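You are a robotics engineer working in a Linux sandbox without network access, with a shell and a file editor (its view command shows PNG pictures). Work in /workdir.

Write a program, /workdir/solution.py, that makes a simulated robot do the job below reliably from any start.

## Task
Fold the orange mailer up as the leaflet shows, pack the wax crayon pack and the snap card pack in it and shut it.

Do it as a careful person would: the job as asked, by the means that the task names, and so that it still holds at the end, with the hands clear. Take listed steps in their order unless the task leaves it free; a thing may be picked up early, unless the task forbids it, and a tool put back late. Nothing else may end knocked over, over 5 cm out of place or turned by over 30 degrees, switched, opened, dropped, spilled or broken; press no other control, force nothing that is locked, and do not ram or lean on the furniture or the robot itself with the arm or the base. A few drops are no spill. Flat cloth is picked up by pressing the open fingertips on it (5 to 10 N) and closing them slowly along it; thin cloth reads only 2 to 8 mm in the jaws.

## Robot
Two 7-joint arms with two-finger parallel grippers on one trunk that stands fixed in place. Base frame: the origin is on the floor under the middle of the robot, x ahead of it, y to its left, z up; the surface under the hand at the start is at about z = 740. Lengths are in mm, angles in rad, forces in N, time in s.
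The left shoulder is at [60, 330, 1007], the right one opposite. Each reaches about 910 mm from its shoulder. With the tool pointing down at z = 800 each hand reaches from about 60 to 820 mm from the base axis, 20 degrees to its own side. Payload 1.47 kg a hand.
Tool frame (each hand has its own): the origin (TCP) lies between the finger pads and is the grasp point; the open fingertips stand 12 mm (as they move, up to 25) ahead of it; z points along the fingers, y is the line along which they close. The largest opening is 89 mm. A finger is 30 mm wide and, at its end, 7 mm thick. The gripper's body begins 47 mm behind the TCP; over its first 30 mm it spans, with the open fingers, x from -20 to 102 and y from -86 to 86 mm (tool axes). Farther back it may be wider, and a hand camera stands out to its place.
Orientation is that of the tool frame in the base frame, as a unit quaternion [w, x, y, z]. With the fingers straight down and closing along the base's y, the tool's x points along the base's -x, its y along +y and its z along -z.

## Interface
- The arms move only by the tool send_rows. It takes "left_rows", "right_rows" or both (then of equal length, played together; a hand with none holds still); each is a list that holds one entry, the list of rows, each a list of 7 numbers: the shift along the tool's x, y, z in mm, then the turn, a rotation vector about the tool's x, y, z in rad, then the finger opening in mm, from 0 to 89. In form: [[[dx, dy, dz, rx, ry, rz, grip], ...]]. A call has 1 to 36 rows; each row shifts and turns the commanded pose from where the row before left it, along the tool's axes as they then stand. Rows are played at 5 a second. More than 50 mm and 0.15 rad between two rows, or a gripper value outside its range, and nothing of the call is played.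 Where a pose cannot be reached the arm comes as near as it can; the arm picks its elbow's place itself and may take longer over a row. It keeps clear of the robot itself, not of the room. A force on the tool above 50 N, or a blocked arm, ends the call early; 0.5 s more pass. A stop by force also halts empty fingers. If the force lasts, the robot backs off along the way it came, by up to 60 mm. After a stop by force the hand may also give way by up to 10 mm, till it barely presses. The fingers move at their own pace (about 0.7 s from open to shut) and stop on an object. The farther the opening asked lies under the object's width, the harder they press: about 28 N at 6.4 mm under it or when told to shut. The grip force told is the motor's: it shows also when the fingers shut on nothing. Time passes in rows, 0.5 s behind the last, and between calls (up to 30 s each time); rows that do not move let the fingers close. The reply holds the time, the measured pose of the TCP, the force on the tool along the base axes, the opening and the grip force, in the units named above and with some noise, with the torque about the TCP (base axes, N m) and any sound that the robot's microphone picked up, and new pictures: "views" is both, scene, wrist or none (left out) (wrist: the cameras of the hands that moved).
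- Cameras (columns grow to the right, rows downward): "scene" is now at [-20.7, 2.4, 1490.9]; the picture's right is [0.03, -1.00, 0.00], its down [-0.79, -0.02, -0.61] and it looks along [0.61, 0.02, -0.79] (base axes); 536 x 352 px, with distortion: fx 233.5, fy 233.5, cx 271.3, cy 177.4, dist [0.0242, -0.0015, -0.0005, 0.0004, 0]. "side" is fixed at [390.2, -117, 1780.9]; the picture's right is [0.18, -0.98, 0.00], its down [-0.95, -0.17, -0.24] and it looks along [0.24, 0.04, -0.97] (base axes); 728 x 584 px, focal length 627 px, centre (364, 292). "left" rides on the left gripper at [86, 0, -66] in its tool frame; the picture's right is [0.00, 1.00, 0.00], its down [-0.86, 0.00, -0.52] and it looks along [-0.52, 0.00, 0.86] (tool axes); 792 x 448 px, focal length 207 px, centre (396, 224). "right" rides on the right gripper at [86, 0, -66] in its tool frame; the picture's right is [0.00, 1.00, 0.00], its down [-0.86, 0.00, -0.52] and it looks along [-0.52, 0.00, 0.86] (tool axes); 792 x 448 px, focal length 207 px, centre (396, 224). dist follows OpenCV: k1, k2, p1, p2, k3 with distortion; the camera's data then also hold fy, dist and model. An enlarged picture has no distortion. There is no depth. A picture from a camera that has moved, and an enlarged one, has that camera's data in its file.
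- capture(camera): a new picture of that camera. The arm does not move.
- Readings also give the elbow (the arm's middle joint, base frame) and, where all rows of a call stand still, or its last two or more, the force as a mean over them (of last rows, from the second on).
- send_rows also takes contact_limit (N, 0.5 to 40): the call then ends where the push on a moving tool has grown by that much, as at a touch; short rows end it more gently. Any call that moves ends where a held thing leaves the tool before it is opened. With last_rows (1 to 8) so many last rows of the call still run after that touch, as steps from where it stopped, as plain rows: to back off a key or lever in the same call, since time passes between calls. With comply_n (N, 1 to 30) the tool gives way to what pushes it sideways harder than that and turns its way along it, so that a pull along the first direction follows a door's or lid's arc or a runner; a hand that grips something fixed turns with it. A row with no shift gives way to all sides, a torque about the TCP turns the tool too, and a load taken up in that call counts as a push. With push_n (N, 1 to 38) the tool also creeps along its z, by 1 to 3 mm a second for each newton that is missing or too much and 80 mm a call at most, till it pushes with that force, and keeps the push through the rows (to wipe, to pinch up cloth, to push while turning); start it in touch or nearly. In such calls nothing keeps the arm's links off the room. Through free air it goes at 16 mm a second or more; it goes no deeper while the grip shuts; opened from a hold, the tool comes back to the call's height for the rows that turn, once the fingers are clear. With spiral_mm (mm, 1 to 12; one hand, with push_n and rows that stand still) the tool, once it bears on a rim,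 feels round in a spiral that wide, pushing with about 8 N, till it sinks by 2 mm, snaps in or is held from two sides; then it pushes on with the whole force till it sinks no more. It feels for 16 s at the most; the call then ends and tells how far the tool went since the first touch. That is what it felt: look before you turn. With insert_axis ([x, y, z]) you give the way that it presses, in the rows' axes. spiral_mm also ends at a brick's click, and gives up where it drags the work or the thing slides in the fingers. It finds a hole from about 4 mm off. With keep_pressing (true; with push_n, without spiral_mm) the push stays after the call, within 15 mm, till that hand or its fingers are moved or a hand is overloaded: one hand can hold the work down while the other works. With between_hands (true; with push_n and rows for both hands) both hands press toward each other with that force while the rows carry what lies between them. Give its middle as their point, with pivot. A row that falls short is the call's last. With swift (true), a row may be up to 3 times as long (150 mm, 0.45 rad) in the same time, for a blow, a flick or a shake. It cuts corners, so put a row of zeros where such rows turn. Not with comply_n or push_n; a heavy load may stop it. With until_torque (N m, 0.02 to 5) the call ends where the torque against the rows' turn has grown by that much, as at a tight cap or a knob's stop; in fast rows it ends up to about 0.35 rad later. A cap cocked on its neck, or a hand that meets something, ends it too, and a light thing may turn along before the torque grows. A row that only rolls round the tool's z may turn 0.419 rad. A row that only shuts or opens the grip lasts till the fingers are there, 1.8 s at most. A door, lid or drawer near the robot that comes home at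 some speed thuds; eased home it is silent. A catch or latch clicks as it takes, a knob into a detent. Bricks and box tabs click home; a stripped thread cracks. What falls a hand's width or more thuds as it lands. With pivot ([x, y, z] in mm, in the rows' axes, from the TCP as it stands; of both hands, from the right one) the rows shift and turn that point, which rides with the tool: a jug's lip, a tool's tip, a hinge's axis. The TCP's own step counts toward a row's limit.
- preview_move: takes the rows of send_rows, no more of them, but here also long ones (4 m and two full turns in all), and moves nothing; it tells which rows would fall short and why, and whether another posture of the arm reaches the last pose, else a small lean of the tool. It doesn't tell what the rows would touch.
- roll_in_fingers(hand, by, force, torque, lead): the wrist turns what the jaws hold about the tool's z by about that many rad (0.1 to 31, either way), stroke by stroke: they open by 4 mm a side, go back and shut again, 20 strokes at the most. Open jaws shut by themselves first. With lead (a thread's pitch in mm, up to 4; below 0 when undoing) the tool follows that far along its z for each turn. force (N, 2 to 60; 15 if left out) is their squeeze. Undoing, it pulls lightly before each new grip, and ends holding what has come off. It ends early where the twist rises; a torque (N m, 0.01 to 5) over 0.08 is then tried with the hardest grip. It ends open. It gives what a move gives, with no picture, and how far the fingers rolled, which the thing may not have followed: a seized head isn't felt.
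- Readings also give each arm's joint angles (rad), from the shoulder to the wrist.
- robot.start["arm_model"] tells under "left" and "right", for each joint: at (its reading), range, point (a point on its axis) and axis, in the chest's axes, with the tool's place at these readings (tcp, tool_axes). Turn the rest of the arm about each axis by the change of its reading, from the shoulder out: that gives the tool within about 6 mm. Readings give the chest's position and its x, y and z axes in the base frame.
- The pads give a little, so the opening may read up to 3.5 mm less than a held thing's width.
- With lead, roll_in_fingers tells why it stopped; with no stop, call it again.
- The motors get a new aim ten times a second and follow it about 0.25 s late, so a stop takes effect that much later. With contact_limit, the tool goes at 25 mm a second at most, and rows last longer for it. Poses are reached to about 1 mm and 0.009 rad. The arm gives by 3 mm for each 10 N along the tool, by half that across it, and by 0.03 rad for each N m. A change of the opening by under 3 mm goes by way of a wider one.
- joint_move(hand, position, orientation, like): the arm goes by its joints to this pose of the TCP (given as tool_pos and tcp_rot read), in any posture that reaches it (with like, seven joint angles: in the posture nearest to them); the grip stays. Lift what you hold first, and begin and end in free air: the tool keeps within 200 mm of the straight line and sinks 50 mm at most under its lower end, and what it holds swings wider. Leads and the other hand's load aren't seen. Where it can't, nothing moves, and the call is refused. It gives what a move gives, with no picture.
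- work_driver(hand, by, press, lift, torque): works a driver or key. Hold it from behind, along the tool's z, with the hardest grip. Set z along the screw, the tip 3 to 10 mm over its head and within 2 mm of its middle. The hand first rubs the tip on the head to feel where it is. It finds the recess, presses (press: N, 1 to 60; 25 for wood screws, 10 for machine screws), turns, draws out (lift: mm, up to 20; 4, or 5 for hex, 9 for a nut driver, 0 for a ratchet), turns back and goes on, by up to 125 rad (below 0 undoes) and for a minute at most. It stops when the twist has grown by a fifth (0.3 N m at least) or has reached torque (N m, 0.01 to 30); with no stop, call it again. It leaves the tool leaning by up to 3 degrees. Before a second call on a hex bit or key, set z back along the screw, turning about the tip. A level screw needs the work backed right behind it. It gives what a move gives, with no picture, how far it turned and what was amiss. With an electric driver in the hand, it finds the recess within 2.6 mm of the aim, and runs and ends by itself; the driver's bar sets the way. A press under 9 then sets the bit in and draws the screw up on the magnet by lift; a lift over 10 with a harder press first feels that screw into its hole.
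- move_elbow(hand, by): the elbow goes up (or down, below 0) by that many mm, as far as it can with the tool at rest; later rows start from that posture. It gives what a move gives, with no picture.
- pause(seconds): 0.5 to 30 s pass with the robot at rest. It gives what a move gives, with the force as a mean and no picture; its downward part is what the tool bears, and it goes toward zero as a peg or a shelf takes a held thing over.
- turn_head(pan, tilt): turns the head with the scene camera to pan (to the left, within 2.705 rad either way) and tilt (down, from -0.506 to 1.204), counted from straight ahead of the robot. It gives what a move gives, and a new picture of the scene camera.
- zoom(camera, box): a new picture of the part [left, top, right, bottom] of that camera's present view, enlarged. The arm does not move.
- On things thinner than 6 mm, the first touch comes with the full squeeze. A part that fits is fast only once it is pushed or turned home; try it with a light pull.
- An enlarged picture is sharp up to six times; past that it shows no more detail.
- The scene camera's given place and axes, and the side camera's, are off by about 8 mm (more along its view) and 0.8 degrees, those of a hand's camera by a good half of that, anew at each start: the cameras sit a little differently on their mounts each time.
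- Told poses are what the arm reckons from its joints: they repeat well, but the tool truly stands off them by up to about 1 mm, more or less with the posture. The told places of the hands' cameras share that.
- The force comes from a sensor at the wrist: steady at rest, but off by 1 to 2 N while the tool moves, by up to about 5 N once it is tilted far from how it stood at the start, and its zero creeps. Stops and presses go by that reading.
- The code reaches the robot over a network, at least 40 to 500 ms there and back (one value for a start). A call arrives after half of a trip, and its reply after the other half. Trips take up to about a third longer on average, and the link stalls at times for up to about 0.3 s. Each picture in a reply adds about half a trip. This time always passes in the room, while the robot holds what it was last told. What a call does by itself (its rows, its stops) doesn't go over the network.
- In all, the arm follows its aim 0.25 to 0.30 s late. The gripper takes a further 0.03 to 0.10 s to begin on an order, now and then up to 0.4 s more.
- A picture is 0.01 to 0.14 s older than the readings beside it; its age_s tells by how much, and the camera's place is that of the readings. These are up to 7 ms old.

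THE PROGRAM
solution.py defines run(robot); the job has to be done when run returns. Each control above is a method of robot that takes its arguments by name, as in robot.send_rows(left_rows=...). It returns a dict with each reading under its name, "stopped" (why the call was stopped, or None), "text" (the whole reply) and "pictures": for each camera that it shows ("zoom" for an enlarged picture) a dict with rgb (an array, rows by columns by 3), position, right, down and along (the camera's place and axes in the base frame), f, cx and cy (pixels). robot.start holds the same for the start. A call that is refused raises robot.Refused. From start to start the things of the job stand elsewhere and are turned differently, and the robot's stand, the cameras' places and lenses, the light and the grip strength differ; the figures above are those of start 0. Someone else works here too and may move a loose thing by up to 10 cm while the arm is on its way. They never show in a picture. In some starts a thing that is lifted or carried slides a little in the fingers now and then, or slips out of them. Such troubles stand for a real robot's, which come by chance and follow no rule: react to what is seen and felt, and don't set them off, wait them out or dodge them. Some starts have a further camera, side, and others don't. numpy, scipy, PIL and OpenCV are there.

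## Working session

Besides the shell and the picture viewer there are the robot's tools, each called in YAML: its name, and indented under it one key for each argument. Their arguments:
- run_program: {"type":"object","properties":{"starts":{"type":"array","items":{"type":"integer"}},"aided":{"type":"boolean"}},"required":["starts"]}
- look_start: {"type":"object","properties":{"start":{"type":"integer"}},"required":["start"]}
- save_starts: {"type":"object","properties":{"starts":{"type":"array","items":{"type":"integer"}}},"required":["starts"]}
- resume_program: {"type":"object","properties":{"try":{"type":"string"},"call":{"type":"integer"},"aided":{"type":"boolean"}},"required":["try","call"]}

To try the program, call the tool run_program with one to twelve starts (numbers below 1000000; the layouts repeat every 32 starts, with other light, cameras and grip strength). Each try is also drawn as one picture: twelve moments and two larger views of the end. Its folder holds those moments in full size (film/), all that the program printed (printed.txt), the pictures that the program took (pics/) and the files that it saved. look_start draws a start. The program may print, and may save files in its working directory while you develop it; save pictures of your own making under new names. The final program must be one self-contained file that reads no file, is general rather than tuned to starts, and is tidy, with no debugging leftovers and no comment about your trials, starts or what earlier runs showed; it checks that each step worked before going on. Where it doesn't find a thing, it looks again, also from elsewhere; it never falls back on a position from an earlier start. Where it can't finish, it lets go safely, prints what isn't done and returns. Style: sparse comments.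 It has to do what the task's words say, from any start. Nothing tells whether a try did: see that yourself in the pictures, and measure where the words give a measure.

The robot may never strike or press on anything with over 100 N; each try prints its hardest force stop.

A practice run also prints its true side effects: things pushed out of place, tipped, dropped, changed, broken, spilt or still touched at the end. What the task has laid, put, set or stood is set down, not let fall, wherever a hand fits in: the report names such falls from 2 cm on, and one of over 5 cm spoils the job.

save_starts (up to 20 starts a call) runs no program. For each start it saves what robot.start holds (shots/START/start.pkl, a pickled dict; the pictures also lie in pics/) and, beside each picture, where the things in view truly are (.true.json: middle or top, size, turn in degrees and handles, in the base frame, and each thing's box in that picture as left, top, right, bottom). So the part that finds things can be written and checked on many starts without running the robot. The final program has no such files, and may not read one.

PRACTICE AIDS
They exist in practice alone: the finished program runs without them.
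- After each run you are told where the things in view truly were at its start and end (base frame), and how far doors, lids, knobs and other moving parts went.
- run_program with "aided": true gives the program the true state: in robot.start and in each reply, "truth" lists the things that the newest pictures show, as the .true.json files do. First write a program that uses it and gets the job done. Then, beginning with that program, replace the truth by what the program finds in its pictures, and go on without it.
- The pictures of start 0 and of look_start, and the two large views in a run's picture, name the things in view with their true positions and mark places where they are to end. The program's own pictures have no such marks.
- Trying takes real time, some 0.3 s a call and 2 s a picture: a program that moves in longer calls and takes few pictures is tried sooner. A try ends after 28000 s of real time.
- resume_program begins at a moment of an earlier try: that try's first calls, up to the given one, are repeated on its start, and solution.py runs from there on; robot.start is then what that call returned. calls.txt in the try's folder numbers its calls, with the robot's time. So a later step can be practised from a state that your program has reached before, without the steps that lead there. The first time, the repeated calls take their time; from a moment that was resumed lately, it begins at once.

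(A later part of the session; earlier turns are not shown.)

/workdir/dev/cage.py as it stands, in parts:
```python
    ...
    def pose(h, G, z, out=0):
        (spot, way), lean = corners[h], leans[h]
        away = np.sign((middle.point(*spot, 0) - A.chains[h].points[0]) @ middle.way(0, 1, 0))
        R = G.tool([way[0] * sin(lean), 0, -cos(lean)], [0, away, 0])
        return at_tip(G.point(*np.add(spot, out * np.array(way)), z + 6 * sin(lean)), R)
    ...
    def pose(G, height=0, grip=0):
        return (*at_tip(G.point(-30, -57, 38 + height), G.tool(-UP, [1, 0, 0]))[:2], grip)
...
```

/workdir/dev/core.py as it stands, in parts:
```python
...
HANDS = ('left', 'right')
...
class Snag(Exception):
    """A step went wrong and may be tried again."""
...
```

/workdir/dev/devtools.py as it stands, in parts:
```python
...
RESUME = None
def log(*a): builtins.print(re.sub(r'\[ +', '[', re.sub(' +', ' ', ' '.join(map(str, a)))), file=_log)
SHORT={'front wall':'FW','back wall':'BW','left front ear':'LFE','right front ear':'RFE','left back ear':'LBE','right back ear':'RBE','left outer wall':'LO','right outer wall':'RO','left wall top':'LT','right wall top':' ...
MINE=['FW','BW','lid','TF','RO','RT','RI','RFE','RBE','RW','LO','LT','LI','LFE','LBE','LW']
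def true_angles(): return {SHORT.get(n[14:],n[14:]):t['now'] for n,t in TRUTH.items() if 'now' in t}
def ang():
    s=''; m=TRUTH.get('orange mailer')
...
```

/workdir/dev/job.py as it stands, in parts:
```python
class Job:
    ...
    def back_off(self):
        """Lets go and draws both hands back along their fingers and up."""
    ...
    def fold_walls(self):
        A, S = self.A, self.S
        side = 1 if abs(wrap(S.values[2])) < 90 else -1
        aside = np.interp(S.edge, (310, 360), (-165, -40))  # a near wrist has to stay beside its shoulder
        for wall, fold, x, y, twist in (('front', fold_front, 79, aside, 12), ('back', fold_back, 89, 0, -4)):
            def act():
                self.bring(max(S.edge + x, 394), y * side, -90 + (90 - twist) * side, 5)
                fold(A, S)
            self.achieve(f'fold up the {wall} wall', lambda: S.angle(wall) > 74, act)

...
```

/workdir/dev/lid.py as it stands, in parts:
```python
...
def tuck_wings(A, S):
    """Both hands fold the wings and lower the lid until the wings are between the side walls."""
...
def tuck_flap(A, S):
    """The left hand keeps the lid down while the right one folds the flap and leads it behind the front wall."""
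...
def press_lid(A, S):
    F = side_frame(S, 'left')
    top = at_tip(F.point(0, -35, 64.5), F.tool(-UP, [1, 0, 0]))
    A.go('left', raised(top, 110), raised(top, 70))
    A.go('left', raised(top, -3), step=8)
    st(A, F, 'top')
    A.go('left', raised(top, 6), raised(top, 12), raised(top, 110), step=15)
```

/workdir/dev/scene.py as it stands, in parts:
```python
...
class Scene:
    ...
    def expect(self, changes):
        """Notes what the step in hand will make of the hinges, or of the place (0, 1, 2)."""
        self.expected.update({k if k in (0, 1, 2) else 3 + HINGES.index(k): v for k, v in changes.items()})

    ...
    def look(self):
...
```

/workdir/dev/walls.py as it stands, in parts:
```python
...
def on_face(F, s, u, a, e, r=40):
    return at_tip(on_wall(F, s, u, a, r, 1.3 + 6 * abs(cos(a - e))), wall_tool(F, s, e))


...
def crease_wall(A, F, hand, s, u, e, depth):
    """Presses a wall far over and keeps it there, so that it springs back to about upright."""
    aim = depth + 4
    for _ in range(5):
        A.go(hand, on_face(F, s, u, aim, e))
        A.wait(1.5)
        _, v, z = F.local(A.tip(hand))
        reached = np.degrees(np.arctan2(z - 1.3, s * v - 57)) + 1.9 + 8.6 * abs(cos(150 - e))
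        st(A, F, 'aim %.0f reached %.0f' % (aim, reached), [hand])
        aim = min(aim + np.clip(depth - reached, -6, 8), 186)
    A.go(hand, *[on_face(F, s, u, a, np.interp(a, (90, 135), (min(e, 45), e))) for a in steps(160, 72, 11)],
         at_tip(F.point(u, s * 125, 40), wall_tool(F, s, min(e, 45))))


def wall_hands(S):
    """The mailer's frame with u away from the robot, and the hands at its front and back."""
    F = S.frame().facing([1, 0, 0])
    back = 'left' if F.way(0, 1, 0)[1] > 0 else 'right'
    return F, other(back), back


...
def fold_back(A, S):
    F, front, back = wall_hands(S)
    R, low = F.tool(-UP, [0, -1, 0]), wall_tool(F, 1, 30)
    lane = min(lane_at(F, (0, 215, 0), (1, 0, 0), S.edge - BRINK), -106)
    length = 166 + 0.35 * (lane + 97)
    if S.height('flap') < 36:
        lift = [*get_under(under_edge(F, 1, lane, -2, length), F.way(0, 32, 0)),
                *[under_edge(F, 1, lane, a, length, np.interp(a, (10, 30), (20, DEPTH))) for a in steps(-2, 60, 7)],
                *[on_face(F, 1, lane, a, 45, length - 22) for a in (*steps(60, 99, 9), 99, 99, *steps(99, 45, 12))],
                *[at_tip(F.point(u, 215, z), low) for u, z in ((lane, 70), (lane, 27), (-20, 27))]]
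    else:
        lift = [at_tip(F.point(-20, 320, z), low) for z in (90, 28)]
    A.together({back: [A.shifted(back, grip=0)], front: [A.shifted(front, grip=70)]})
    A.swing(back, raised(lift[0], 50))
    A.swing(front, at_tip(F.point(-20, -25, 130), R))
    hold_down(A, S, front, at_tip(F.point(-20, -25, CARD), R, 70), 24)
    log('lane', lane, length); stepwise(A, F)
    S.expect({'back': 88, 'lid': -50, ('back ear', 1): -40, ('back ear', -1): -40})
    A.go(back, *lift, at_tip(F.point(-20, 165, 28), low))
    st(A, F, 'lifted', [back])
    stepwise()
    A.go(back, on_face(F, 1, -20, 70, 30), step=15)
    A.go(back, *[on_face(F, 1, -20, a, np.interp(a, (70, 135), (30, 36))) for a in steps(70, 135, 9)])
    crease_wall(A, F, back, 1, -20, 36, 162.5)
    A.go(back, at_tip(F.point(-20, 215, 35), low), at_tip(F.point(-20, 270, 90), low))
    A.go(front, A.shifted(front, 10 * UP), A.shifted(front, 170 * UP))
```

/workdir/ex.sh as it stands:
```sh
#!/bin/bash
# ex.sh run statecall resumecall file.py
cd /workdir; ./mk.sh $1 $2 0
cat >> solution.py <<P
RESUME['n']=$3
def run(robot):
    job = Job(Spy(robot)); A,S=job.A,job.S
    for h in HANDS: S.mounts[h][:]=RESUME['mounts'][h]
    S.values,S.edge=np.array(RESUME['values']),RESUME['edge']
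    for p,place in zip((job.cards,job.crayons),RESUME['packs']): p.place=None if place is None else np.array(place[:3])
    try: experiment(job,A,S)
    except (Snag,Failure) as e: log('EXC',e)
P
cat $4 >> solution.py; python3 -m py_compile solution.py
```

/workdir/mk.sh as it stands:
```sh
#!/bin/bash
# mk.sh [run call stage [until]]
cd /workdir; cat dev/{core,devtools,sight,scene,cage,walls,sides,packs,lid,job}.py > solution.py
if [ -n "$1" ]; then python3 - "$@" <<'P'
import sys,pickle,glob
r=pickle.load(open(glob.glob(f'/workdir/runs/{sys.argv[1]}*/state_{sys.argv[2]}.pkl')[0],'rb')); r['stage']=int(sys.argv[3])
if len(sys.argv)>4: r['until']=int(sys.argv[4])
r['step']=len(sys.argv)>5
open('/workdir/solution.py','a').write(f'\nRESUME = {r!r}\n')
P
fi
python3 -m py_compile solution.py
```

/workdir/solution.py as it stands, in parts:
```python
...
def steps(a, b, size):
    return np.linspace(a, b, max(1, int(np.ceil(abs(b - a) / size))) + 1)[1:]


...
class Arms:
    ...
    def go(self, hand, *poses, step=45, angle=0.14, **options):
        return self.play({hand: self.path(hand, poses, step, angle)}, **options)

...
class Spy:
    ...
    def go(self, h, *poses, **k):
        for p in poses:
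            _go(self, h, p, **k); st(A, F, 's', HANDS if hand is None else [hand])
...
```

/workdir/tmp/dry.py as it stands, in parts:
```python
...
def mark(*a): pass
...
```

resume_program:
  try: "053_start29"
  call: 92
  aided: true

```text
start 29: the program ran to its end; ended at 192 s after 12 calls; force stops 0; side effects: gift mailer is still touched; gift mailer back is still touched; gift mailer lid is still touched; picture: runs/058_start29/film.png
truly, at the start (base frame, mm): orange mailer middle [601.0, 84.0, 741.0], turned 116.0 degrees; wax crayon pack middle [588.0, 368.0, 749.0], turned 12.0 degrees; orange mailer inside top [597.0, 83.0, 743.0], turned 116.0 degrees; snap card pack middle [537.0, -213.0, 749.0], turned 2.0 degrees; orange mailer right inner wall middle [516.0, 259.0, 741.0], turned to 0.0 degrees (shut 90.0, open 0.0); orange mailer right wall top middle [531.0, 228.0, 741.0], turned to 0.0 degrees (shut 90.0, open 0.0); orange mailer right outer wall middle [546.0, 197.0, 741.0], turned to -0.0 degrees (shut 90.0, open 0.0); orange mailer right back ear middle [473.0, 150.0, 741.0], turned to 0.0 degrees (shut 90.0, open 0.0); orange mailer left lid wing middle [490.0, -87.0, 741.0], turned to 0.0 degrees (shut 90.0, open 0.0); orange mailer right front ear middle [628.0, 226.0, 741.0], turned to -0.0 degrees (shut 90.0, open 0.0); orange mailer tuck flap middle [370.0, -28.0, 741.0], turned to -0.0 degrees (shut 90.0, open 0.0); orange mailer right lid wing middle [398.0, 102.0, 741.0], turned to 0.0 degrees (shut 90.0, open 0.0); orange mailer lid middle [444.0, 8.0, 741.0], turned to -0.0 degrees (shut 90.0, open 0.0); orange mailer left back ear middle [573.0, -57.0, 741.0], turned to 0.0 degrees (shut 90.0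, open 0.0); orange mailer back wall middle [522.0, 46.0, 741.0], turned to -0.0 degrees (shut 90.0, open 0.0); orange mailer front wall middle [680.0, 123.0, 741.0], turned to 0.0 degrees (shut 90.0, open 0.0)
truly, at the end (base frame, mm): orange mailer middle [406.0, 2.0, 741.0], turned 177.0 degrees; wax crayon pack middle [588.0, 368.0, 749.0], turned 12.0 degrees; orange mailer inside top [405.0, -2.0, 743.0], turned 177.0 degrees; snap card pack middle [590.0, -409.0, 749.0], turned 0.0 degrees; orange mailer back wall middle [403.0, -36.0, 768.0], turned to 123.9 degrees (shut 90.0, open 0.0); orange mailer front wall middle [409.0, 59.0, 773.0], turned to 89.8 degrees (shut 90.0, open 0.0); orange mailer lid middle [404.0, -27.0, 848.0], turned to -42.9 degrees (shut 90.0, open 0.0); orange mailer right back ear middle [288.0, -30.0, 766.0], turned to 0.2 degrees (shut 90.0, open 0.0); orange mailer right front ear middle [297.0, 76.0, 772.0], turned to -23.1 degrees (shut 90.0, open 0.0); orange mailer right lid wing middle [299.0, -21.0, 848.0], turned to 1.3 degrees (shut 90.0, open 0.0); orange mailer right outer wall middle [281.0, 10.0, 742.0], turned to 0.3 degrees (shut 90.0, open 0.0); orange mailer left back ear middle [518.0, -44.0, 766.0], turned to 0.1 degrees (shut 90.0, open 0.0); orange mailer right wall top middle [246.0, 12.0, 742.0], turned to 0.0 degrees (shut 90.0, open 0.0); orange mailer left front ear middle [522.0, 62.0, 772.0], turned to -23.1 degrees (shut 90.0, open 0.0); orange mailer left lid wing middle [509.0, -34.0, 848.0], turned to 0.1 degrees (shut 90.0, open 0.0); orange mailer tuck flap middle [403.0, -41.0, 930.0], turned to -0.3 degrees (shut 90.0, open 0.0)
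truly, parts that move: orange mailer right inner wall turns from 90 (shut) to 0 (open) degrees: 0 at the start, 0 to 0 on the way, -0 at the end; orange mailer right wall top turns from 90 (shut) to 0 (open) degrees: 0 at the start, 0 to 0.1 on the way, 0 at the end; orange mailer right outer wall turns from 90 (shut) to 0 (open) degrees: -0 at the start, -0.1 to 0.3 on the way, 0.3 at the end; orange mailer right back ear turns from 90 (shut) to 0 (open) degrees: 0 at the start, 0 to 0.2 on the way, 0.2 at the end; orange mailer left lid wing turns from 90 (shut) to 0 (open) degrees: 0 at the start, 0 to 0.1 on the way, 0.1 at the end; orange mailer right front ear turns from 90 (shut) to 0 (open) degrees: -0 at the start, -23.1 to -0 on the way, -23.1 at the end; orange mailer tuck flap turns from 90 (shut) to 0 (open) degrees: -0 at the start, -0.3 to -0 on the way, -0.3 at the end; orange mailer right lid wing turns from 90 (shut) to 0 (open) degrees: 0 at the start, 0 to 1.4 on the way, 1.3 at the end
```

```bash
cd /workdir && tail -3 runs/$(ls runs | tail -1)/log.txt | cut -c1-200
```

```text
lane -112.93907999212406 160.42132200275657
lifted c102 R[-20 164 28] F[-1 0 0] | 404,0,741 y176 t0 | BW=37 lid=6
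snag end
```

```bash
cd /workdir && sed -i 's/(20, DEPTH)/(20, 13)/; s/grip=70)/grip=HOLD)/; s/R, 70), 24)/R, HOLD), 24)/' dev/walls.py && cat > tmp/e4.py <<'P'
HOLD=70
def experiment(job,A,S):
    global crease_wall, stepwise
    RESUME['step']=True
    real=stepwise
    def stepwise(*a):
        if not a: real(A,wall_hands(S)[0])
    def crease_wall(*a): raise Snag('end')
    try: fold_back(A,S)
    except Snag as e: log('snag',e)
P
./ex.sh 053_start29 92 92 tmp/e4.py
```

```text
(no output)
```

resume_program:
  try: "053_start29"
  call: 92
  aided: true

```text
start 29: the program ran to its end; ended at 198 s after 19 calls; force stops 0; side effects: gift mailer is still touched; gift mailer back is still touched; gift mailer lid is still touched; picture: runs/059_start29/film.png
truly, at the start (base frame, mm): orange mailer middle [601.0, 84.0, 741.0], turned 116.0 degrees; wax crayon pack middle [588.0, 368.0, 749.0], turned 12.0 degrees; orange mailer inside top [597.0, 83.0, 743.0], turned 116.0 degrees; snap card pack middle [537.0, -213.0, 749.0], turned 2.0 degrees; orange mailer right inner wall middle [516.0, 259.0, 741.0], turned to 0.0 degrees (shut 90.0, open 0.0); orange mailer right wall top middle [531.0, 228.0, 741.0], turned to 0.0 degrees (shut 90.0, open 0.0); orange mailer right outer wall middle [546.0, 197.0, 741.0], turned to -0.0 degrees (shut 90.0, open 0.0); orange mailer right back ear middle [473.0, 150.0, 741.0], turned to 0.0 degrees (shut 90.0, open 0.0); orange mailer left lid wing middle [490.0, -87.0, 741.0], turned to 0.0 degrees (shut 90.0, open 0.0); orange mailer right front ear middle [628.0, 226.0, 741.0], turned to -0.0 degrees (shut 90.0, open 0.0); orange mailer tuck flap middle [370.0, -28.0, 741.0], turned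 to -0.0 degrees (shut 90.0, open 0.0); orange mailer right lid wing middle [398.0, 102.0, 741.0], turned to 0.0 degrees (shut 90.0, open 0.0); orange mailer lid middle [444.0, 8.0, 741.0], turned to -0.0 degrees (shut 90.0, open 0.0); orange mailer left back ear middle [573.0, -57.0, 741.0], turned to 0.0 degrees (shut 90.0, open 0.0); orange mailer back wall middle [522.0, 46.0, 741.0], turned to -0.0 degrees (shut 90.0, open 0.0); orange mailer front wall middle [680.0, 123.0, 741.0], turned to 0.0 degrees (shut 90.0, open 0.0)
truly, at the end (base frame, mm): orange mailer middle [406.0, 2.0, 741.0], turned 176.0 degrees; wax crayon pack middle [588.0, 368.0, 749.0], turned 12.0 degrees; orange mailer inside top [405.0, -2.0, 743.0], turned 176.0 degrees; snap card pack middle [590.0, -409.0, 749.0], turned 0.0 degrees; orange mailer back wall middle [403.0, -36.0, 767.0], turned to 125.5 degrees (shut 90.0, open 0.0); orange mailer front wall middle [409.0, 58.0, 773.0], turned to 89.9 degrees (shut 90.0, open 0.0); orange mailer lid middle [404.0, -27.0, 847.0], turned to -45.0 degrees (shut 90.0, open 0.0); orange mailer right back ear middle [288.0, -30.0, 766.0], turned to 0.2 degrees (shut 90.0, open 0.0); orange mailer right front ear middle [297.0, 75.0, 772.0], turned to -23.1 degrees (shut 90.0, open 0.0); orange mailer right lid wing middle [299.0, -20.0, 847.0], turned to 1.3 degrees (shut 90.0, open 0.0); orange mailer right outer wall middle [281.0, 9.0, 742.0], turned to 0.4 degrees (shut 90.0, open 0.0); orange mailer right wall top middle [246.0, 12.0, 742.0], turned to 0.0 degrees (shut 90.0, open 0.0); orange mailer left back ear middle [518.0, -44.0, 766.0], turned to 0.1 degrees (shut 90.0, open 0.0); orange mailer left front ear middle [522.0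, 61.0, 772.0], turned to -23.1 degrees (shut 90.0, open 0.0); orange mailer tuck flap middle [403.0, -41.0, 929.0], turned to 0.0 degrees (shut 90.0, open 0.0); orange mailer left lid wing middle [509.0, -34.0, 847.0], turned to 0.1 degrees (shut 90.0, open 0.0)
truly, parts that move: orange mailer right inner wall turns from 90 (shut) to 0 (open) degrees: 0 at the start, 0 to 0 on the way, -0 at the end; orange mailer right wall top turns from 90 (shut) to 0 (open) degrees: 0 at the start, 0 to 0.1 on the way, 0 at the end; orange mailer right outer wall turns from 90 (shut) to 0 (open) degrees: -0 at the start, -0.1 to 0.4 on the way, 0.4 at the end; orange mailer right back ear turns from 90 (shut) to 0 (open) degrees: 0 at the start, 0 to 0.2 on the way, 0.2 at the end; orange mailer left lid wing turns from 90 (shut) to 0 (open) degrees: 0 at the start, 0 to 0.1 on the way, 0.1 at the end; orange mailer right front ear turns from 90 (shut) to 0 (open) degrees: -0 at the start, -23.1 to -0 on the way, -23.1 at the end; orange mailer tuck flap turns from 90 (shut) to 0 (open) degrees: -0 at the start, -0 to -0 on the way, 0 at the end; orange mailer right lid wing turns from 90 (shut) to 0 (open) degrees: 0 at the start, 0 to 1.4 on the way, 1.3 at the end
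```

```bash
cd /workdir && cut -c1-200 runs/$(ls runs | tail -1)/log.txt; ls runs/057_start29/film | tr '\n' ' '
```

```text
 glance [0.8 -2.3 -0.4] 0.000
hold c100 L[20 -25 3] F[3 -1 21] e12 o73.3 | 404,0,741 y176 t0 | FW=90 LFE=-23 RFE=-23
lane -112.93907999212406 160.42132200275657
lifted c102 R[-21 165 28] F[-1 -1 0] | 404,0,741 y176 t0 | BW=38
s c103 L[-20 -24 3] F[-3 -1 21] e12 o73.3 R[-20 76 37] F[-1 2 1] | 404,0,741 y176 t0 | BW=72
s c104 L[-20 -24 3] F[-3 -1 21] e12 o73.3 R[-20 71 39] F[0 3 -1] | 404,0,741 y176 t0 | BW=79
s c105 L[-20 -24 3] F[-3 -1 21] e12 o73.3 R[-21 65 41] F[-1 3 -2] | 404,0,741 y176 t0 | BW=87
s c106 L[-20 -24 3] F[-3 -1 21] e12 o73.3 R[-21 60 41] F[0 4 -2] e2 | 404,0,741 y176 t0 | BW=94
s c107 L[-20 -24 3] F[-3 -2 21] e12 o73.3 R[-21 54 40] F[-1 6 -1] e2 | 404,0,741 y176 t0 | BW=102
s c108 L[-19 -25 3] F[-4 -3 22] e12 o73.5 R[-20 50 40] F[-2 10 2] e4 | 405,0,741 y176 t0 | BW=107 lid=-9
s c109 L[-19 -25 3] F[-3 -4 21] e12 o73.5 R[-19 45 39] F[-2 13 6] e6 | 405,1,741 y176 t0 | BW=112 lid=-18
s c110 L[-19 -26 3] F[-2 -5 21] e12 o73.9 R[-19 42 37] F[-3 15 9] e8 | 405,2,741 y176 t0 | BW=117 lid=-27
s c111 L[-19 -26 3] F[-4 -5 22] e12 o73.9 R[-19 36 34] F[-3 14 11] e7 | 406,2,741 y176 t0 | BW=126 lid=-45
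snag end
00_163s.png 01_163s.png 02_172s.png 03_172s.png 04_172s.png 05_172s.png 06_187s.png 07_187s.png 08_187s.png 09_187s.png 10_192s.png 11_192s.png 
```

View /workdir/runs/057_start29/film.png

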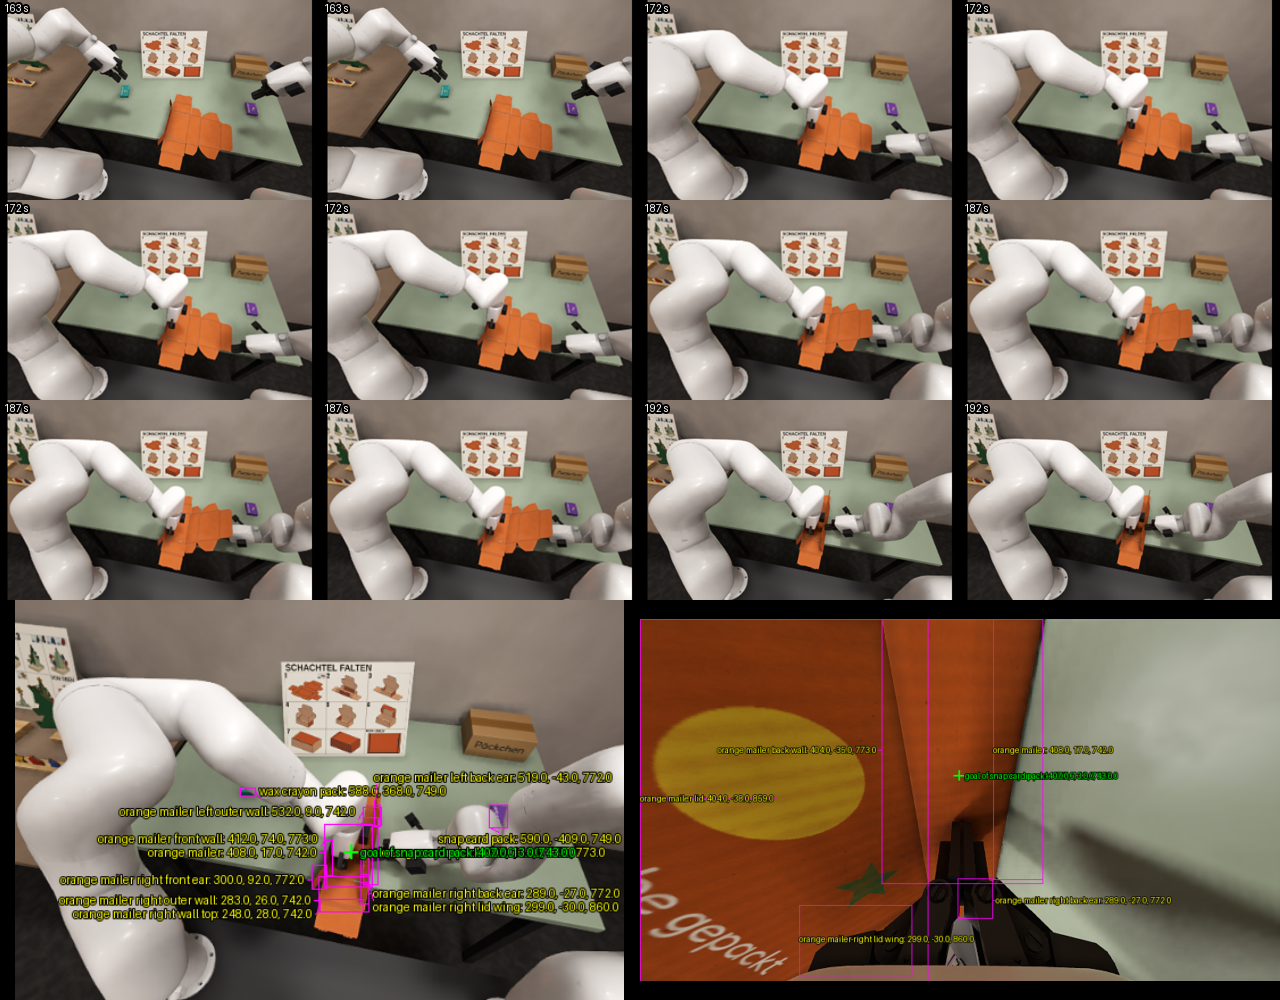

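```bash
cd /workdir && python3 - <<'P'
def sub(f,a,b):
    s=open(f).read(); assert s.count(a)==1,(f,a,s.count(a)); open(f,'w').write(s.replace(a,b))
sub('dev/walls.py',"grip=HOLD","grip=89")
sub('dev/walls.py',"R, HOLD)","R, 89)")
sub('dev/walls.py',"(30, 36))) for a in steps(70, 135, 9)])","(30, 36))) for a in steps(70, 135, 3.5)])")
sub('dev/walls.py',"A.go(hand, on_face(F, s, u, aim, e))","A.go(hand, on_face(F, s, u, aim, e), step=4)")
sub('dev/walls.py',"    log('lane', lane, length); stepwise(A, F)\n","    log('lane', lane, length)\n")
sub('dev/walls.py',"    stepwise()\n","")
sub('dev/job.py',"fold_back, 89, 0, -4)","fold_back, 85, 0, -4)")
P
./mk.sh 053_start29 92 1 2; sed -i 's/fold_back, 85, 0/fold_back, 89, 0/' solution.py
```

```text
(no output)
```

resume_program:
  try: "053_start29"
  call: 92
  aided: true

```text
start 29: the program ran to its end; ended at 227 s after 32 calls; force stops 0; side effects: none; picture: runs/060_start29/film.png
truly, at the start (base frame, mm): orange mailer middle [601.0, 84.0, 741.0], turned 116.0 degrees; wax crayon pack middle [588.0, 368.0, 749.0], turned 12.0 degrees; orange mailer inside top [597.0, 83.0, 743.0], turned 116.0 degrees; snap card pack middle [537.0, -213.0, 749.0], turned 2.0 degrees; orange mailer right inner wall middle [516.0, 259.0, 741.0], turned to 0.0 degrees (shut 90.0, open 0.0); orange mailer right wall top middle [531.0, 228.0, 741.0], turned to 0.0 degrees (shut 90.0, open 0.0); orange mailer right outer wall middle [546.0, 197.0, 741.0], turned to -0.0 degrees (shut 90.0, open 0.0); orange mailer right back ear middle [473.0, 150.0, 741.0], turned to 0.0 degrees (shut 90.0, open 0.0); orange mailer left lid wing middle [490.0, -87.0, 741.0], turned to 0.0 degrees (shut 90.0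, open 0.0); orange mailer right front ear middle [628.0, 226.0, 741.0], turned to -0.0 degrees (shut 90.0, open 0.0); orange mailer tuck flap middle [370.0, -28.0, 741.0], turned to -0.0 degrees (shut 90.0, open 0.0); orange mailer right lid wing middle [398.0, 102.0, 741.0], turned to 0.0 degrees (shut 90.0, open 0.0); orange mailer lid middle [444.0, 8.0, 741.0], turned to -0.0 degrees (shut 90.0, open 0.0); orange mailer left back ear middle [573.0, -57.0, 741.0], turned to 0.0 degrees (shut 90.0, open 0.0); orange mailer back wall middle [522.0, 46.0, 741.0], turned to -0.0 degrees (shut 90.0, open 0.0); orange mailer front wall middle [680.0, 123.0, 741.0], turned to 0.0 degrees (shut 90.0, open 0.0)
truly, at the end (base frame, mm): orange mailer middle [405.0, 3.0, 741.0], turned 176.0 degrees; wax crayon pack middle [588.0, 368.0, 749.0], turned 12.0 degrees; orange mailer inside top [405.0, -1.0, 743.0], turned 176.0 degrees; snap card pack middle [590.0, -409.0, 749.0], turned 0.0 degrees; orange mailer tuck flap middle [395.0, -163.0, 889.0], turned to 0.0 degrees (shut 90.0, open 0.0); orange mailer lid middle [399.0, -98.0, 838.0], turned to -51.1 degrees (shut 90.0, open 0.0); orange mailer left lid wing middle [504.0, -104.0, 839.0], turned to 1.1 degrees (shut 90.0, open 0.0); orange mailer right lid wing middle [294.0, -91.0, 839.0], turned to 1.3 degrees (shut 90.0, open 0.0); orange mailer left back ear middle [509.0, -77.0, 771.0], turned to -42.5 degrees (shut 90.0, open 0.0); orange mailer front wall middle [409.0, 60.0, 773.0], turned to 89.9 degrees (shut 90.0, open 0.0); orange mailer back wall middle [402.0, -54.0, 773.0], turned to 88.7 degrees (shut 90.0, open 0.0); orange mailer left front ear middle [522.0, 63.0, 772.0], turned to -23.0 degrees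 (shut 90.0, open 0.0); orange mailer right front ear middle [297.0, 77.0, 772.0], turned to -23.0 degrees (shut 90.0, open 0.0); orange mailer right back ear middle [293.0, -64.0, 771.0], turned to -43.1 degrees (shut 90.0, open 0.0); orange mailer left outer wall middle [530.0, -4.0, 742.0], turned to 0.0 degrees (shut 90.0, open 0.0); orange mailer left wall top middle [565.0, -6.0, 742.0], turned to -0.0 degrees (shut 90.0, open 0.0)
truly, parts that move: orange mailer right inner wall turns from 90 (shut) to 0 (open) degrees: 0 at the start, 0 to 0 on the way, -0 at the end; orange mailer right wall top turns from 90 (shut) to 0 (open) degrees: 0 at the start, 0 to 0.1 on the way, 0.1 at the end; orange mailer right outer wall turns from 90 (shut) to 0 (open) degrees: -0 at the start, -0.1 to -0 on the way, 0 at the end; orange mailer right back ear turns from 90 (shut) to 0 (open) degrees: 0 at the start, -76 to 0.2 on the way, -43.1 at the end; orange mailer left lid wing turns from 90 (shut) to 0 (open) degrees: 0 at the start, 0 to 1.1 on the way, 1.1 at the end; orange mailer right front ear turns from 90 (shut) to 0 (open) degrees: -0 at the start, -23.1 to -0 on the way, -23 at the end; orange mailer tuck flap turns from 90 (shut) to 0 (open) degrees: -0 at the start, -0 to -0 on the way, 0 at the end; orange mailer right lid wing turns from 90 (shut) to 0 (open) degrees: 0 at the start, 0 to 1.4 on the way, 1.3 at the end
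The mailer is folded, packed and shut.
```

```bash
cd /workdir && cut -c1-200 runs/$(ls runs | tail -1)/log.txt; cat runs/057_start29/calls.txt | tail -3
```

```text
 glance [1. -2.1 -0.4] 0.000
hold c103 L[19 -21 3] F[1 0 20] e12 o89.7 | 404,0,741 y176 t0 | FW=90 LFE=-23 RFE=-23
lane -112.93907999212406 160.42132200275657
lifted c105 R[-21 165 28] F[-1 0 0] | 404,0,741 y176 t0 | BW=38
aim 166 reached 152 c109 R[-19 24 23] F[-5 14 20] e9 | 406,3,741 y176 t0 | BW=151 LBE=-42 RBE=-42 lid=-86
aim 174 reached 160 c111 R[-19 22 18] F[-5 13 20] e8 | 406,3,741 y176 t0 | BW=160 LBE=-73 RBE=-73 lid=-95
aim 177 reached 160 c113 R[-18 22 18] F[-6 14 24] e10 | 406,3,741 y176 t0 | 
aim 180 reached 160 c115 R[-18 22 18] F[-7 15 27] e11 | 406,3,741 y176 t0 | RBE=-76
aim 182 reached 161 c117 R[-18 21 18] F[-7 16 30] e12 | 406,3,741 y176 t0 | 
 look [403.3 3.6 -182.8] 0.000 err [-1.7 0.6 1.2] 
MARK fold up the back wall call 124 t=226 405,3,741 y176 t0 | BW=89 LBE=-42 RBE=-43 lid=-51
DONE
102 187.9 s send_rows
103 189.8 s send_rows
104 192.3 s send_rows
```

```bash
cd /workdir && cat > tmp/e4.py <<'P'
def experiment(job,A,S):
    S.expect({'back': 88, 'lid': -50, ('back ear', 1): -40, ('back ear', -1): -40})
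    job.back_off(); S.look(); mark(job,'x')
    job.fold_walls()
P
./ex.sh 053_start29 92 104 tmp/e4.py
```

```text
(no output)
```

resume_program:
  try: "057_start29"
  call: 104
  aided: true

```text
start 29: the program ran to its end; ended at 278 s after 50 calls; force stops 1, the hardest at 50 N; side effects: none; picture: runs/061_start29/film.png
truly, at the start (base frame, mm): orange mailer middle [601.0, 84.0, 741.0], turned 116.0 degrees; wax crayon pack middle [588.0, 368.0, 749.0], turned 12.0 degrees; orange mailer inside top [597.0, 83.0, 743.0], turned 116.0 degrees; snap card pack middle [537.0, -213.0, 749.0], turned 2.0 degrees; orange mailer right inner wall middle [516.0, 259.0, 741.0], turned to 0.0 degrees (shut 90.0, open 0.0); orange mailer right wall top middle [531.0, 228.0, 741.0], turned to 0.0 degrees (shut 90.0, open 0.0); orange mailer right outer wall middle [546.0, 197.0, 741.0], turned to -0.0 degrees (shut 90.0, open 0.0); orange mailer right back ear middle [473.0, 150.0, 741.0], turned to 0.0 degrees (shut 90.0, open 0.0); orange mailer left lid wing middle [490.0, -87.0, 741.0], turned to 0.0 degrees (shut 90.0, open 0.0); orange mailer right front ear middle [628.0, 226.0, 741.0], turned to -0.0 degrees (shut 90.0, open 0.0); orange mailer tuck flap middle [370.0, -28.0, 741.0], turned to -0.0 degrees (shut 90.0, open 0.0); orange mailer right lid wing middle [398.0, 102.0, 741.0], turned to 0.0 degrees (shut 90.0, open 0.0); orange mailer lid middle [444.0, 8.0, 741.0], turned to -0.0 degrees (shut 90.0, open 0.0); orange mailer left back ear middle [573.0, -57.0, 741.0], turned to 0.0 degrees (shut 90.0, open 0.0); orange mailer back wall middle [522.0, 46.0, 741.0], turned to -0.0 degrees (shut 90.0, open 0.0); orange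 mailer front wall middle [680.0, 123.0, 741.0], turned to 0.0 degrees (shut 90.0, open 0.0)
truly, at the end (base frame, mm): orange mailer middle [402.0, 1.0, 741.0], turned 176.0 degrees; wax crayon pack middle [588.0, 368.0, 749.0], turned 12.0 degrees; orange mailer inside top [402.0, -3.0, 743.0], turned 176.0 degrees; snap card pack middle [590.0, -409.0, 749.0], turned 0.0 degrees; orange mailer tuck flap middle [390.0, -166.0, 889.0], turned to 0.6 degrees (shut 90.0, open 0.0); orange mailer lid middle [395.0, -100.0, 838.0], turned to -51.0 degrees (shut 90.0, open 0.0); orange mailer left lid wing middle [500.0, -108.0, 839.0], turned to 0.8 degrees (shut 90.0, open 0.0); orange mailer right lid wing middle [290.0, -93.0, 839.0], turned to 1.1 degrees (shut 90.0, open 0.0); orange mailer left back ear middle [505.0, -81.0, 771.0], turned to -42.3 degrees (shut 90.0, open 0.0); orange mailer front wall middle [406.0, 57.0, 773.0], turned to 89.6 degrees (shut 90.0, open 0.0); orange mailer back wall middle [398.0, -56.0, 773.0], turned to 88.7 degrees (shut 90.0, open 0.0); orange mailer left front ear middle [519.0, 59.0, 772.0], turned to -23.0 degrees (shut 90.0, open 0.0); orange mailer right front ear middle [294.0, 75.0, 772.0], turned to -23.0 degrees (shut 90.0, open 0.0); orange mailer right back ear middle [289.0, -66.0, 771.0], turned to -42.9 degrees (shut 90.0, open 0.0); orange mailer left outer wall middle [527.0, -8.0, 742.0], turned to 0.0 degrees (shut 90.0, open 0.0); orange mailer left wall top middle [561.0, -11.0, 742.0], turned to 0.0 degrees (shut 90.0, open 0.0)
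truly, parts that move: orange mailer right inner wall turns from 90 (shut) to 0 (open) degrees: 0 at the start, 0 to 0 on the way, -0 at the end; orange mailer right wall top turns from 90 (shut) to 0 (open) degrees: 0 at the start, 0 to 0.1 on the way, -0 at the end; orange mailer right outer wall turns from 90 (shut) to 0 (open) degrees: -0 at the start, -0.1 to 0.5 on the way, 0.1 at the end; orange mailer right back ear turns from 90 (shut) to 0 (open) degrees: 0 at the start, -75.8 to 0.2 on the way, -42.9 at the end; orange mailer left lid wing turns from 90 (shut) to 0 (open) degrees: 0 at the start, 0 to 0.8 on the way, 0.8 at the end; orange mailer right front ear turns from 90 (shut) to 0 (open) degrees: -0 at the start, -23.1 to -0 on the way, -23 at the end; orange mailer tuck flap turns from 90 (shut) to 0 (open) degrees: -0 at the start, -0 to 0.6 on the way, 0.6 at the end; orange mailer right lid wing turns from 90 (shut) to 0 (open) degrees: 0 at the start, 0 to 1.4 on the way, 1.1 at the end
```

```bash
cd /workdir && cut -c1-200 runs/$(ls runs | tail -1)/log.txt; ./mk.sh 053_start18 191 3
```

```text
 search 0.317
 look [420.5 70.5 -183.9] 0.000 err [-2.5 -0.5 0.1] BW=55(49) lid=-20(-12)
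MARK x call 113 t=206 423,71,741 y176 t0 | BW=49 FW=89 LFE=-23 RFE=-23 lid=-12
 glance [3. 0.2 -0.5] 0.000
pinch c119 L[-30 -57 37] F[0 1 0] o2.7 | 423,73,742 y176 t0 | 
 look [399. -0.8 -183.5] 0.000 err [-2. -0.8 0.5] BW=54(48) lid=-20(-12) RBE=5(0)
MARK slide the mailer into place call 126 t=223 401,0,742 y176 t0 | 
 glance [1.5 1.7 -0.5] 0.000
hold c134 L[19 -24 3] F[3 -2 24] e12 o89.2 | 402,-1,741 y176 t0 | 
lane -108.98588991604676 161.80493852938363
lifted c135 R[-20 165 28] F[0 0 0] | 402,-1,741 y176 t0 | 
aim 166 reached 153 c139 R[-19 23 22] F[-5 13 19] e8 | 402,0,741 y176 t0 | BW=152 LBE=-46 RBE=-46 lid=-87
aim 174 reached 160 c141 R[-19 21 18] F[-6 13 20] e8 | 402,0,741 y176 t0 | BW=160 LBE=-73 RBE=-73 lid=-95
aim 177 reached 161 c143 R[-19 21 18] F[-5 13 21] e9 | 402,0,741 y176 t0 | 
aim 178 reached 161 c145 R[-19 21 18] F[-6 13 24] e10 | 402,0,741 y176 t0 | 
aim 180 reached 161 c147 R[-19 20 18] F[-7 14 27] e11 | 403,0,741 y176 t0 | RBE=-76
 look [400.8 0.6 -183.3] 0.000 err [-1.2 -0.4 0.7] 
MARK fold up the back wall call 154 t=277 402,1,741 y176 t0 | BW=89 LBE=-42 RBE=-43 lid=-51
```

resume_program:
  try: "053_start18"
  call: 191
  aided: true

```text
start 18: the program ran to its end; ended at 581 s after 160 calls; force stops 0; side effects: none; picture: runs/062_start18/film.png
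truly, at the start (base frame, mm): orange mailer middle [539.0, 10.0, 741.0], turned -146.0 degrees; wax crayon pack middle [543.0, 315.0, 749.0], turned -140.0 degrees; orange mailer inside top [541.0, 6.0, 743.0], turned -146.0 degrees; snap card pack middle [558.0, -324.0, 749.0], turned -45.0 degrees; orange mailer left front ear middle [587.0, 145.0, 741.0], turned to -0.0 degrees (shut 90.0, open 0.0); orange mailer left inner wall middle [701.0, 117.0, 741.0], turned to 0.0 degrees (shut 90.0, open 0.0); orange mailer left wall top middle [672.0, 98.0, 741.0], turned to 0.0 degrees (shut 90.0, open 0.0); orange mailer left outer wall middle [643.0, 79.0, 741.0], turned to -0.0 degrees (shut 90.0, open 0.0); orange mailer front wall middle [491.0, 83.0, 741.0], turned to 0.0 degrees (shut 90.0, open 0.0); orange mailer right back ear middle [491.0, -126.0, 741.0], turned to 0.0 degrees (shut 90.0, open 0.0); orange mailer right inner wall middle [377.0, -98.0, 741.0], turned to 0.0 degrees (shut 90.0, open 0.0); orange mailer right wall top middle [406.0, -79.0, 741.0], turned to 0.0 degrees (shut 90.0, open 0.0); orange mailer right lid wing middle [548.0, -194.0, 741.0], turned to 0.0 degrees (shut 90.0, open 0.0); orange mailer right outer wall middle [435.0, -59.0, 741.0], turned to -0.0 degrees (shut 90.0, open 0.0); orange mailer left back ear middle [683.0, 1.0, 741.0], turned to 0.0 degrees (shut 90.0, open 0.0); orange mailer back wall middle [588.0, -64.0, 741.0], turned to -0.0 degrees (shut 90.0, open 0.0)
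truly, at the end (base frame, mm): orange mailer middle [486.0, 1.0, 741.0], turned -89.0 degrees; wax crayon pack middle [483.0, 3.0, 771.0], turned 92.0 degrees; orange mailer inside top [490.0, 1.0, 743.0], turned -89.0 degrees; snap card pack middle [485.0, 0.0, 752.0], turned 1.0 degrees; orange mailer left wall top middle [483.0, 91.0, 804.0], turned to 91.3 degrees (shut 90.0, open 0.0); orange mailer right wall top middle [488.0, -89.0, 804.0], turned to 92.8 degrees (shut 90.0, open 0.0); orange mailer right outer wall middle [488.0, -92.0, 773.0], turned to 89.6 degrees (shut 90.0, open 0.0); orange mailer left outer wall middle [483.0, 95.0, 773.0], turned to 89.6 degrees (shut 90.0, open 0.0); orange mailer left back ear middle [514.0, 92.0, 771.0], turned to 89.5 degrees (shut 90.0, open 0.0); orange mailer left lid wing middle [485.0, 83.0, 779.0], turned to 89.0 degrees (shut 90.0, open 0.0); orange mailer right lid wing middle [489.0, -81.0, 779.0], turned to 89.0 degrees (shut 90.0, open 0.0); orange mailer right back ear middle [519.0, -88.0, 771.0], turned to 89.5 degrees (shut 90.0, open 0.0); orange mailer left inner wall middle [483.0, 87.0, 773.0], turned to 88.0 degrees (shut 90.0, open 0.0); orange mailer right inner wall middle [488.0, -85.0, 773.0], turned to 86.6 degrees (shut 90.0, open 0.0); orange mailer right front ear middle [456.0, -90.0, 772.0], turned to 89.5 degrees (shut 90.0, open 0.0); orange mailer left front ear middle [452.0, 90.0, 772.0], turned to 89.5 degrees (shut 90.0, open 0.0)
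truly, parts that move: orange mailer left front ear turns from 90 (shut) to 0 (open) degrees: -0 at the start, -46.7 to 160 on the way, 89.5 at the end; orange mailer left inner wall turns from 90 (shut) to 0 (open) degrees: 0 at the start, 0 to 108.9 on the way, 88 at the end; orange mailer left wall top turns from 90 (shut) to 0 (open) degrees: 0 at the start, 0 to 99.2 on the way, 91.3 at the end; orange mailer left outer wall turns from 90 (shut) to 0 (open) degrees: -0 at the start, -0 to 90.4 on the way, 89.6 at the end; orange mailer front wall turns from 90 (shut) to 0 (open) degrees: 0 at the start, 0 to 151.5 on the way, 89.5 at the end; orange mailer right back ear turns from 90 (shut) to 0 (open) degrees: 0 at the start, -73.8 to 154.6 on the way, 89.5 at the end; orange mailer right inner wall turns from 90 (shut) to 0 (open) degrees: 0 at the start, 0 to 108.6 on the way, 86.6 at the end; orange mailer right wall top turns from 90 (shut) to 0 (open) degrees: 0 at the start, 0 to 99.1 on the way, 92.8 at the end
The mailer is folded, packed and shut.
```

```bash
cd /workdir; cut -c1-170 runs/$(ls runs | tail -1)/log.txt
```

```text
 glance [0.1 1. -0.2] 0.000
hold c201 R[35 0 7] F[2 -3 24] e10 | 316,-1,741 y-90 t0 | BW=78 FW=90 LBE=88 LFE=91 RBE=88 RFE=91 lid=-52
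nudged c204 L[55 215 100] F[-1 0 1] | 316,0,741 y-90 t0 | BW=90 lid=-46
open c206 L[125 -14 89] F[0 -1 1] o47.5 | 317,0,741 y-90 t0 | LI=4 LO=82 LT=5
g30 c209 L[80 -14 16] F[0 0 3] o30.5 | 317,0,741 y-90 t0 | LI=57 LO=90 LT=99
g0 c210 L[91 -13 16] F[2 1 6] e3 o9.2 | 317,1,741 y-90 t0 | LI=109 LT=71
SOUND 211 heard: click, click
down c211 L[91 -13 15] F[7 -6 25] e8 o9.2 | 317,1,741 y-90 t0 | LI=100 LT=80
top c215 L[87 -14 65] F[4 -6 19] e8 | 317,1,741 y-90 t0 | LI=88 LT=92
 look [316.1 -0.7 -90. ] 0.000 err [0.1 0.3 -0. ] 
MARK roll in the side walls call 221 t=376 316,-1,741 y-90 t0 | 
 glance [-1. 1.8 0.1] 0.001
hold c227 L[-34 0 6] F[-2 -3 23] e9 | 316,-1,741 y-90 t0 | 
open c229 R[125 -16 89] F[1 0 0] o47.5 | 316,-1,741 y-90 t0 | RI=4 RO=82 RT=5
g30 c232 R[80 -16 16] F[1 1 2] o30.5 | 317,-1,741 y-90 t0 | RI=57 RO=90 RT=99
g0 c233 R[92 -14 16] F[2 1 4] e2 o9.7 | 317,-2,741 y-90 t0 | RI=109 RT=72
SOUND 234 heard: click, click
down c234 R[91 -14 15] F[8 -5 25] e7 o9.7 | 318,-2,741 y-90 t0 | RI=100 RT=81
top c238 R[87 -15 65] F[4 -8 21] e8 | 318,-2,741 y-90 t0 | RI=86 RT=94
 look [316.8 -1.2 -89.6] 0.000 err [-0.2 -0.2 0.4] RO=84(90)
MARK roll in the side walls call 244 t=417 317,-1,741 y-90 t0 | 
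 glance [-0.9 1.1 0.2] 0.000
pinch c250 R[-30 -57 38] F[0 0 0] o2.7 | 314,-1,742 y-89 t0 | 
 look [481.4 0.2 -89.9] 0.000 err [1.4 0.2 0.1] 
MARK slide the mailer into place call 257 t=437 480,0,741 y-90 t0 | 
 packed? snap card pack [368.1 111.4] [406.2 112.3]
 pack snap [592. -413.3 -0.2] 0.012 err [1. -3.3 -0.2] z749 t0
 pack snap [590.2 -409.4 0.2] 0.000 err [-0.8 0.6 0.2] z749 t0
 pack snap [589. -409.6 0.7] 0.000 err [-2. 0.4 0.7] z749 t0
grasp c265 R[410 107 8] F[0 0 0] o55.9 | 480,0,741 y-90 t0 | 
 slide [0.9 -3.2 -1.1] 0.000 [2. -0.2]
 glance [-0.4 -2.7 0.3] 0.000
 slide [1.5 -2.6 0. ] 0.000 [3.2 0.9]
 slide [0.3 -3.6 -1.1] 0.010 [2.4 -0.6]
put c275 R[0 3 12] F[0 0 0] o63.2 | 481,1,741 y-90 t0 | 
 look [482.2 1. -90. ] 0.000 err [1.2 -0. 0. ] 
MARK pack the snap card pack call 281 t=464 481,1,741 y-90 t0 | 
 packed? snap card pack [-11.4 9. ] [14.6 10.2]
 packed? wax crayon pack [-405.8 117.2] [-362.6 86.6]
 pack wax [592.4 410.9 1.7] 0.000 err [-0.6 0.9 1.7] z749 t0
 pack wax [591.1 410.8 -0.2] 0.000 err [-1.9 0.8 -0.2] z749 t0
 pack wax [593.4 410.5 -0.3] 0.000 err [0.4 0.5 -0.3] z749 t0
grasp c289 L[-409 112 5] F[0 0 0] o52.1 | 481,1,741 y-90 t0 | 
 slide [-1.6 -2.9 1.4] 0.000 [-0.4 -0.5]
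 glance [-0.5 1.4 -0.1] 0.000
 slide [-0.9 -2.8 -1. ] 0.000 [-0.2 -0.5]
 slide [-0.7 -2.4 -1. ] 0.008 [-0.6 -0.1]
put c299 L[-1 2 28] F[0 -1 0] o59.1 | 481,0,741 y-90 t0 | 
 look [482.7 0.8 -90. ] 0.000 err [1.7 0.8 0. ] 
MARK pack the wax crayon pack call 305 t=494 481,0,741 y-90 t0 | 
 packed? wax crayon pack [6.4 -0.9] [-10. -0.7]
 glance [-3.1 1. -0.2] 0.000
pinch c312 L[-103 103 105] F[0 0 1] o3.2 R[103 103 105] F[0 0 2] o3.2 | 482,0,741 y-90 t0 | 
upright c319 L[-111 57 129] F[0 0 0] o2.7 R[111 57 129] F[0 0 0] o2.7 | 482,0,742 y-90 t0 | lid=0
folded c320 L[-80 28 130] F[0 0 1] o3.2 R[80 28 130] F[-1 0 0] o3.2 | 482,1,742 y-91 t0 | LW=94 RW=92
lowered c321 L[-82 -12 87] F[1 -1 1] o3.2 R[82 -11 87] F[0 0 1] o3.2 | 482,1,742 y-90 t0 | LW=90 RW=89
held c330 L[41 75 53] F[-1 1 4] R[213 -52 178] F[1 0 0] o35.9 | 481,0,741 y-90 t0 | lid=48
pinch c333 L[41 74 52] F[0 0 2] R[59 -57 162] F[0 0 0] o2.7 | 478,1,741 y-91 t0 | 
over c338 L[41 74 52] F[1 1 1] R[48 -73 155] F[0 -1 -1] | 481,0,741 y-91 t0 | TF=49
f128 c339 L[41 76 53] F[0 2 1] e2 R[48 -47 104] F[0 -4 2] | 485,1,741 y-89 t0 | TF=123 lid=52
k1 c340 L[43 77 49] F[-1 2 4] e5 R[48 -52 97] F[0 -3 0] | 485,1,741 y-89 t0 | TF=115
k2 c341 L[46 78 44] F[-1 1 10] e7 R[48 -56 92] F[0 -3 -2] | 486,1,741 y-89 t0 | TF=111 lid=56
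k3 c342 L[48 79 38] F[-2 0 11] e8 R[48 -61 87] F[0 -3 -1] | 486,1,741 y-89 t0 | TF=106 lid=62
free c344 L[-12 107 152] F[1 0 0] R[178 -82 108] F[0 -1 0] | 486,1,741 y-89 t0 | 
top c346 L[0 -35 63] F[0 -1 3] R[-178 -82 108] F[0 0 -1] | 486,1,741 y-89 t0 | TF=89 lid=91
 look [484.5 2.3 -88.5] 0.000 err [-1.5 1.3 0.5] 
MARK shut the lid call 351 t=580 486,1,741 y-89 t0 | 
DONE
```

```bash
cd /workdir && cat > tmp/e5.py <<'P'
ABORT='lowered'
def experiment(job,A,S):
    global st
    A.aim={h:(*A.pose(h),g) for h,g in RESUME['grips'].items()}
    real=st
    def st(A,F,tag='',hands=HANDS):
        real(A,F,tag,hands)
        if tag==ABORT: raise Snag('injected')
    try:
        tuck_wings(A,S); tuck_flap(A,S); press_lid(A,S)
    except Snag as e:
        log(e); job.back_off()
    st=real
    S.look(); mark(job,'x'); log(true_angles())
P
./ex.sh 062_start18 305 305 tmp/e5.py
```

```text
(no output)
```

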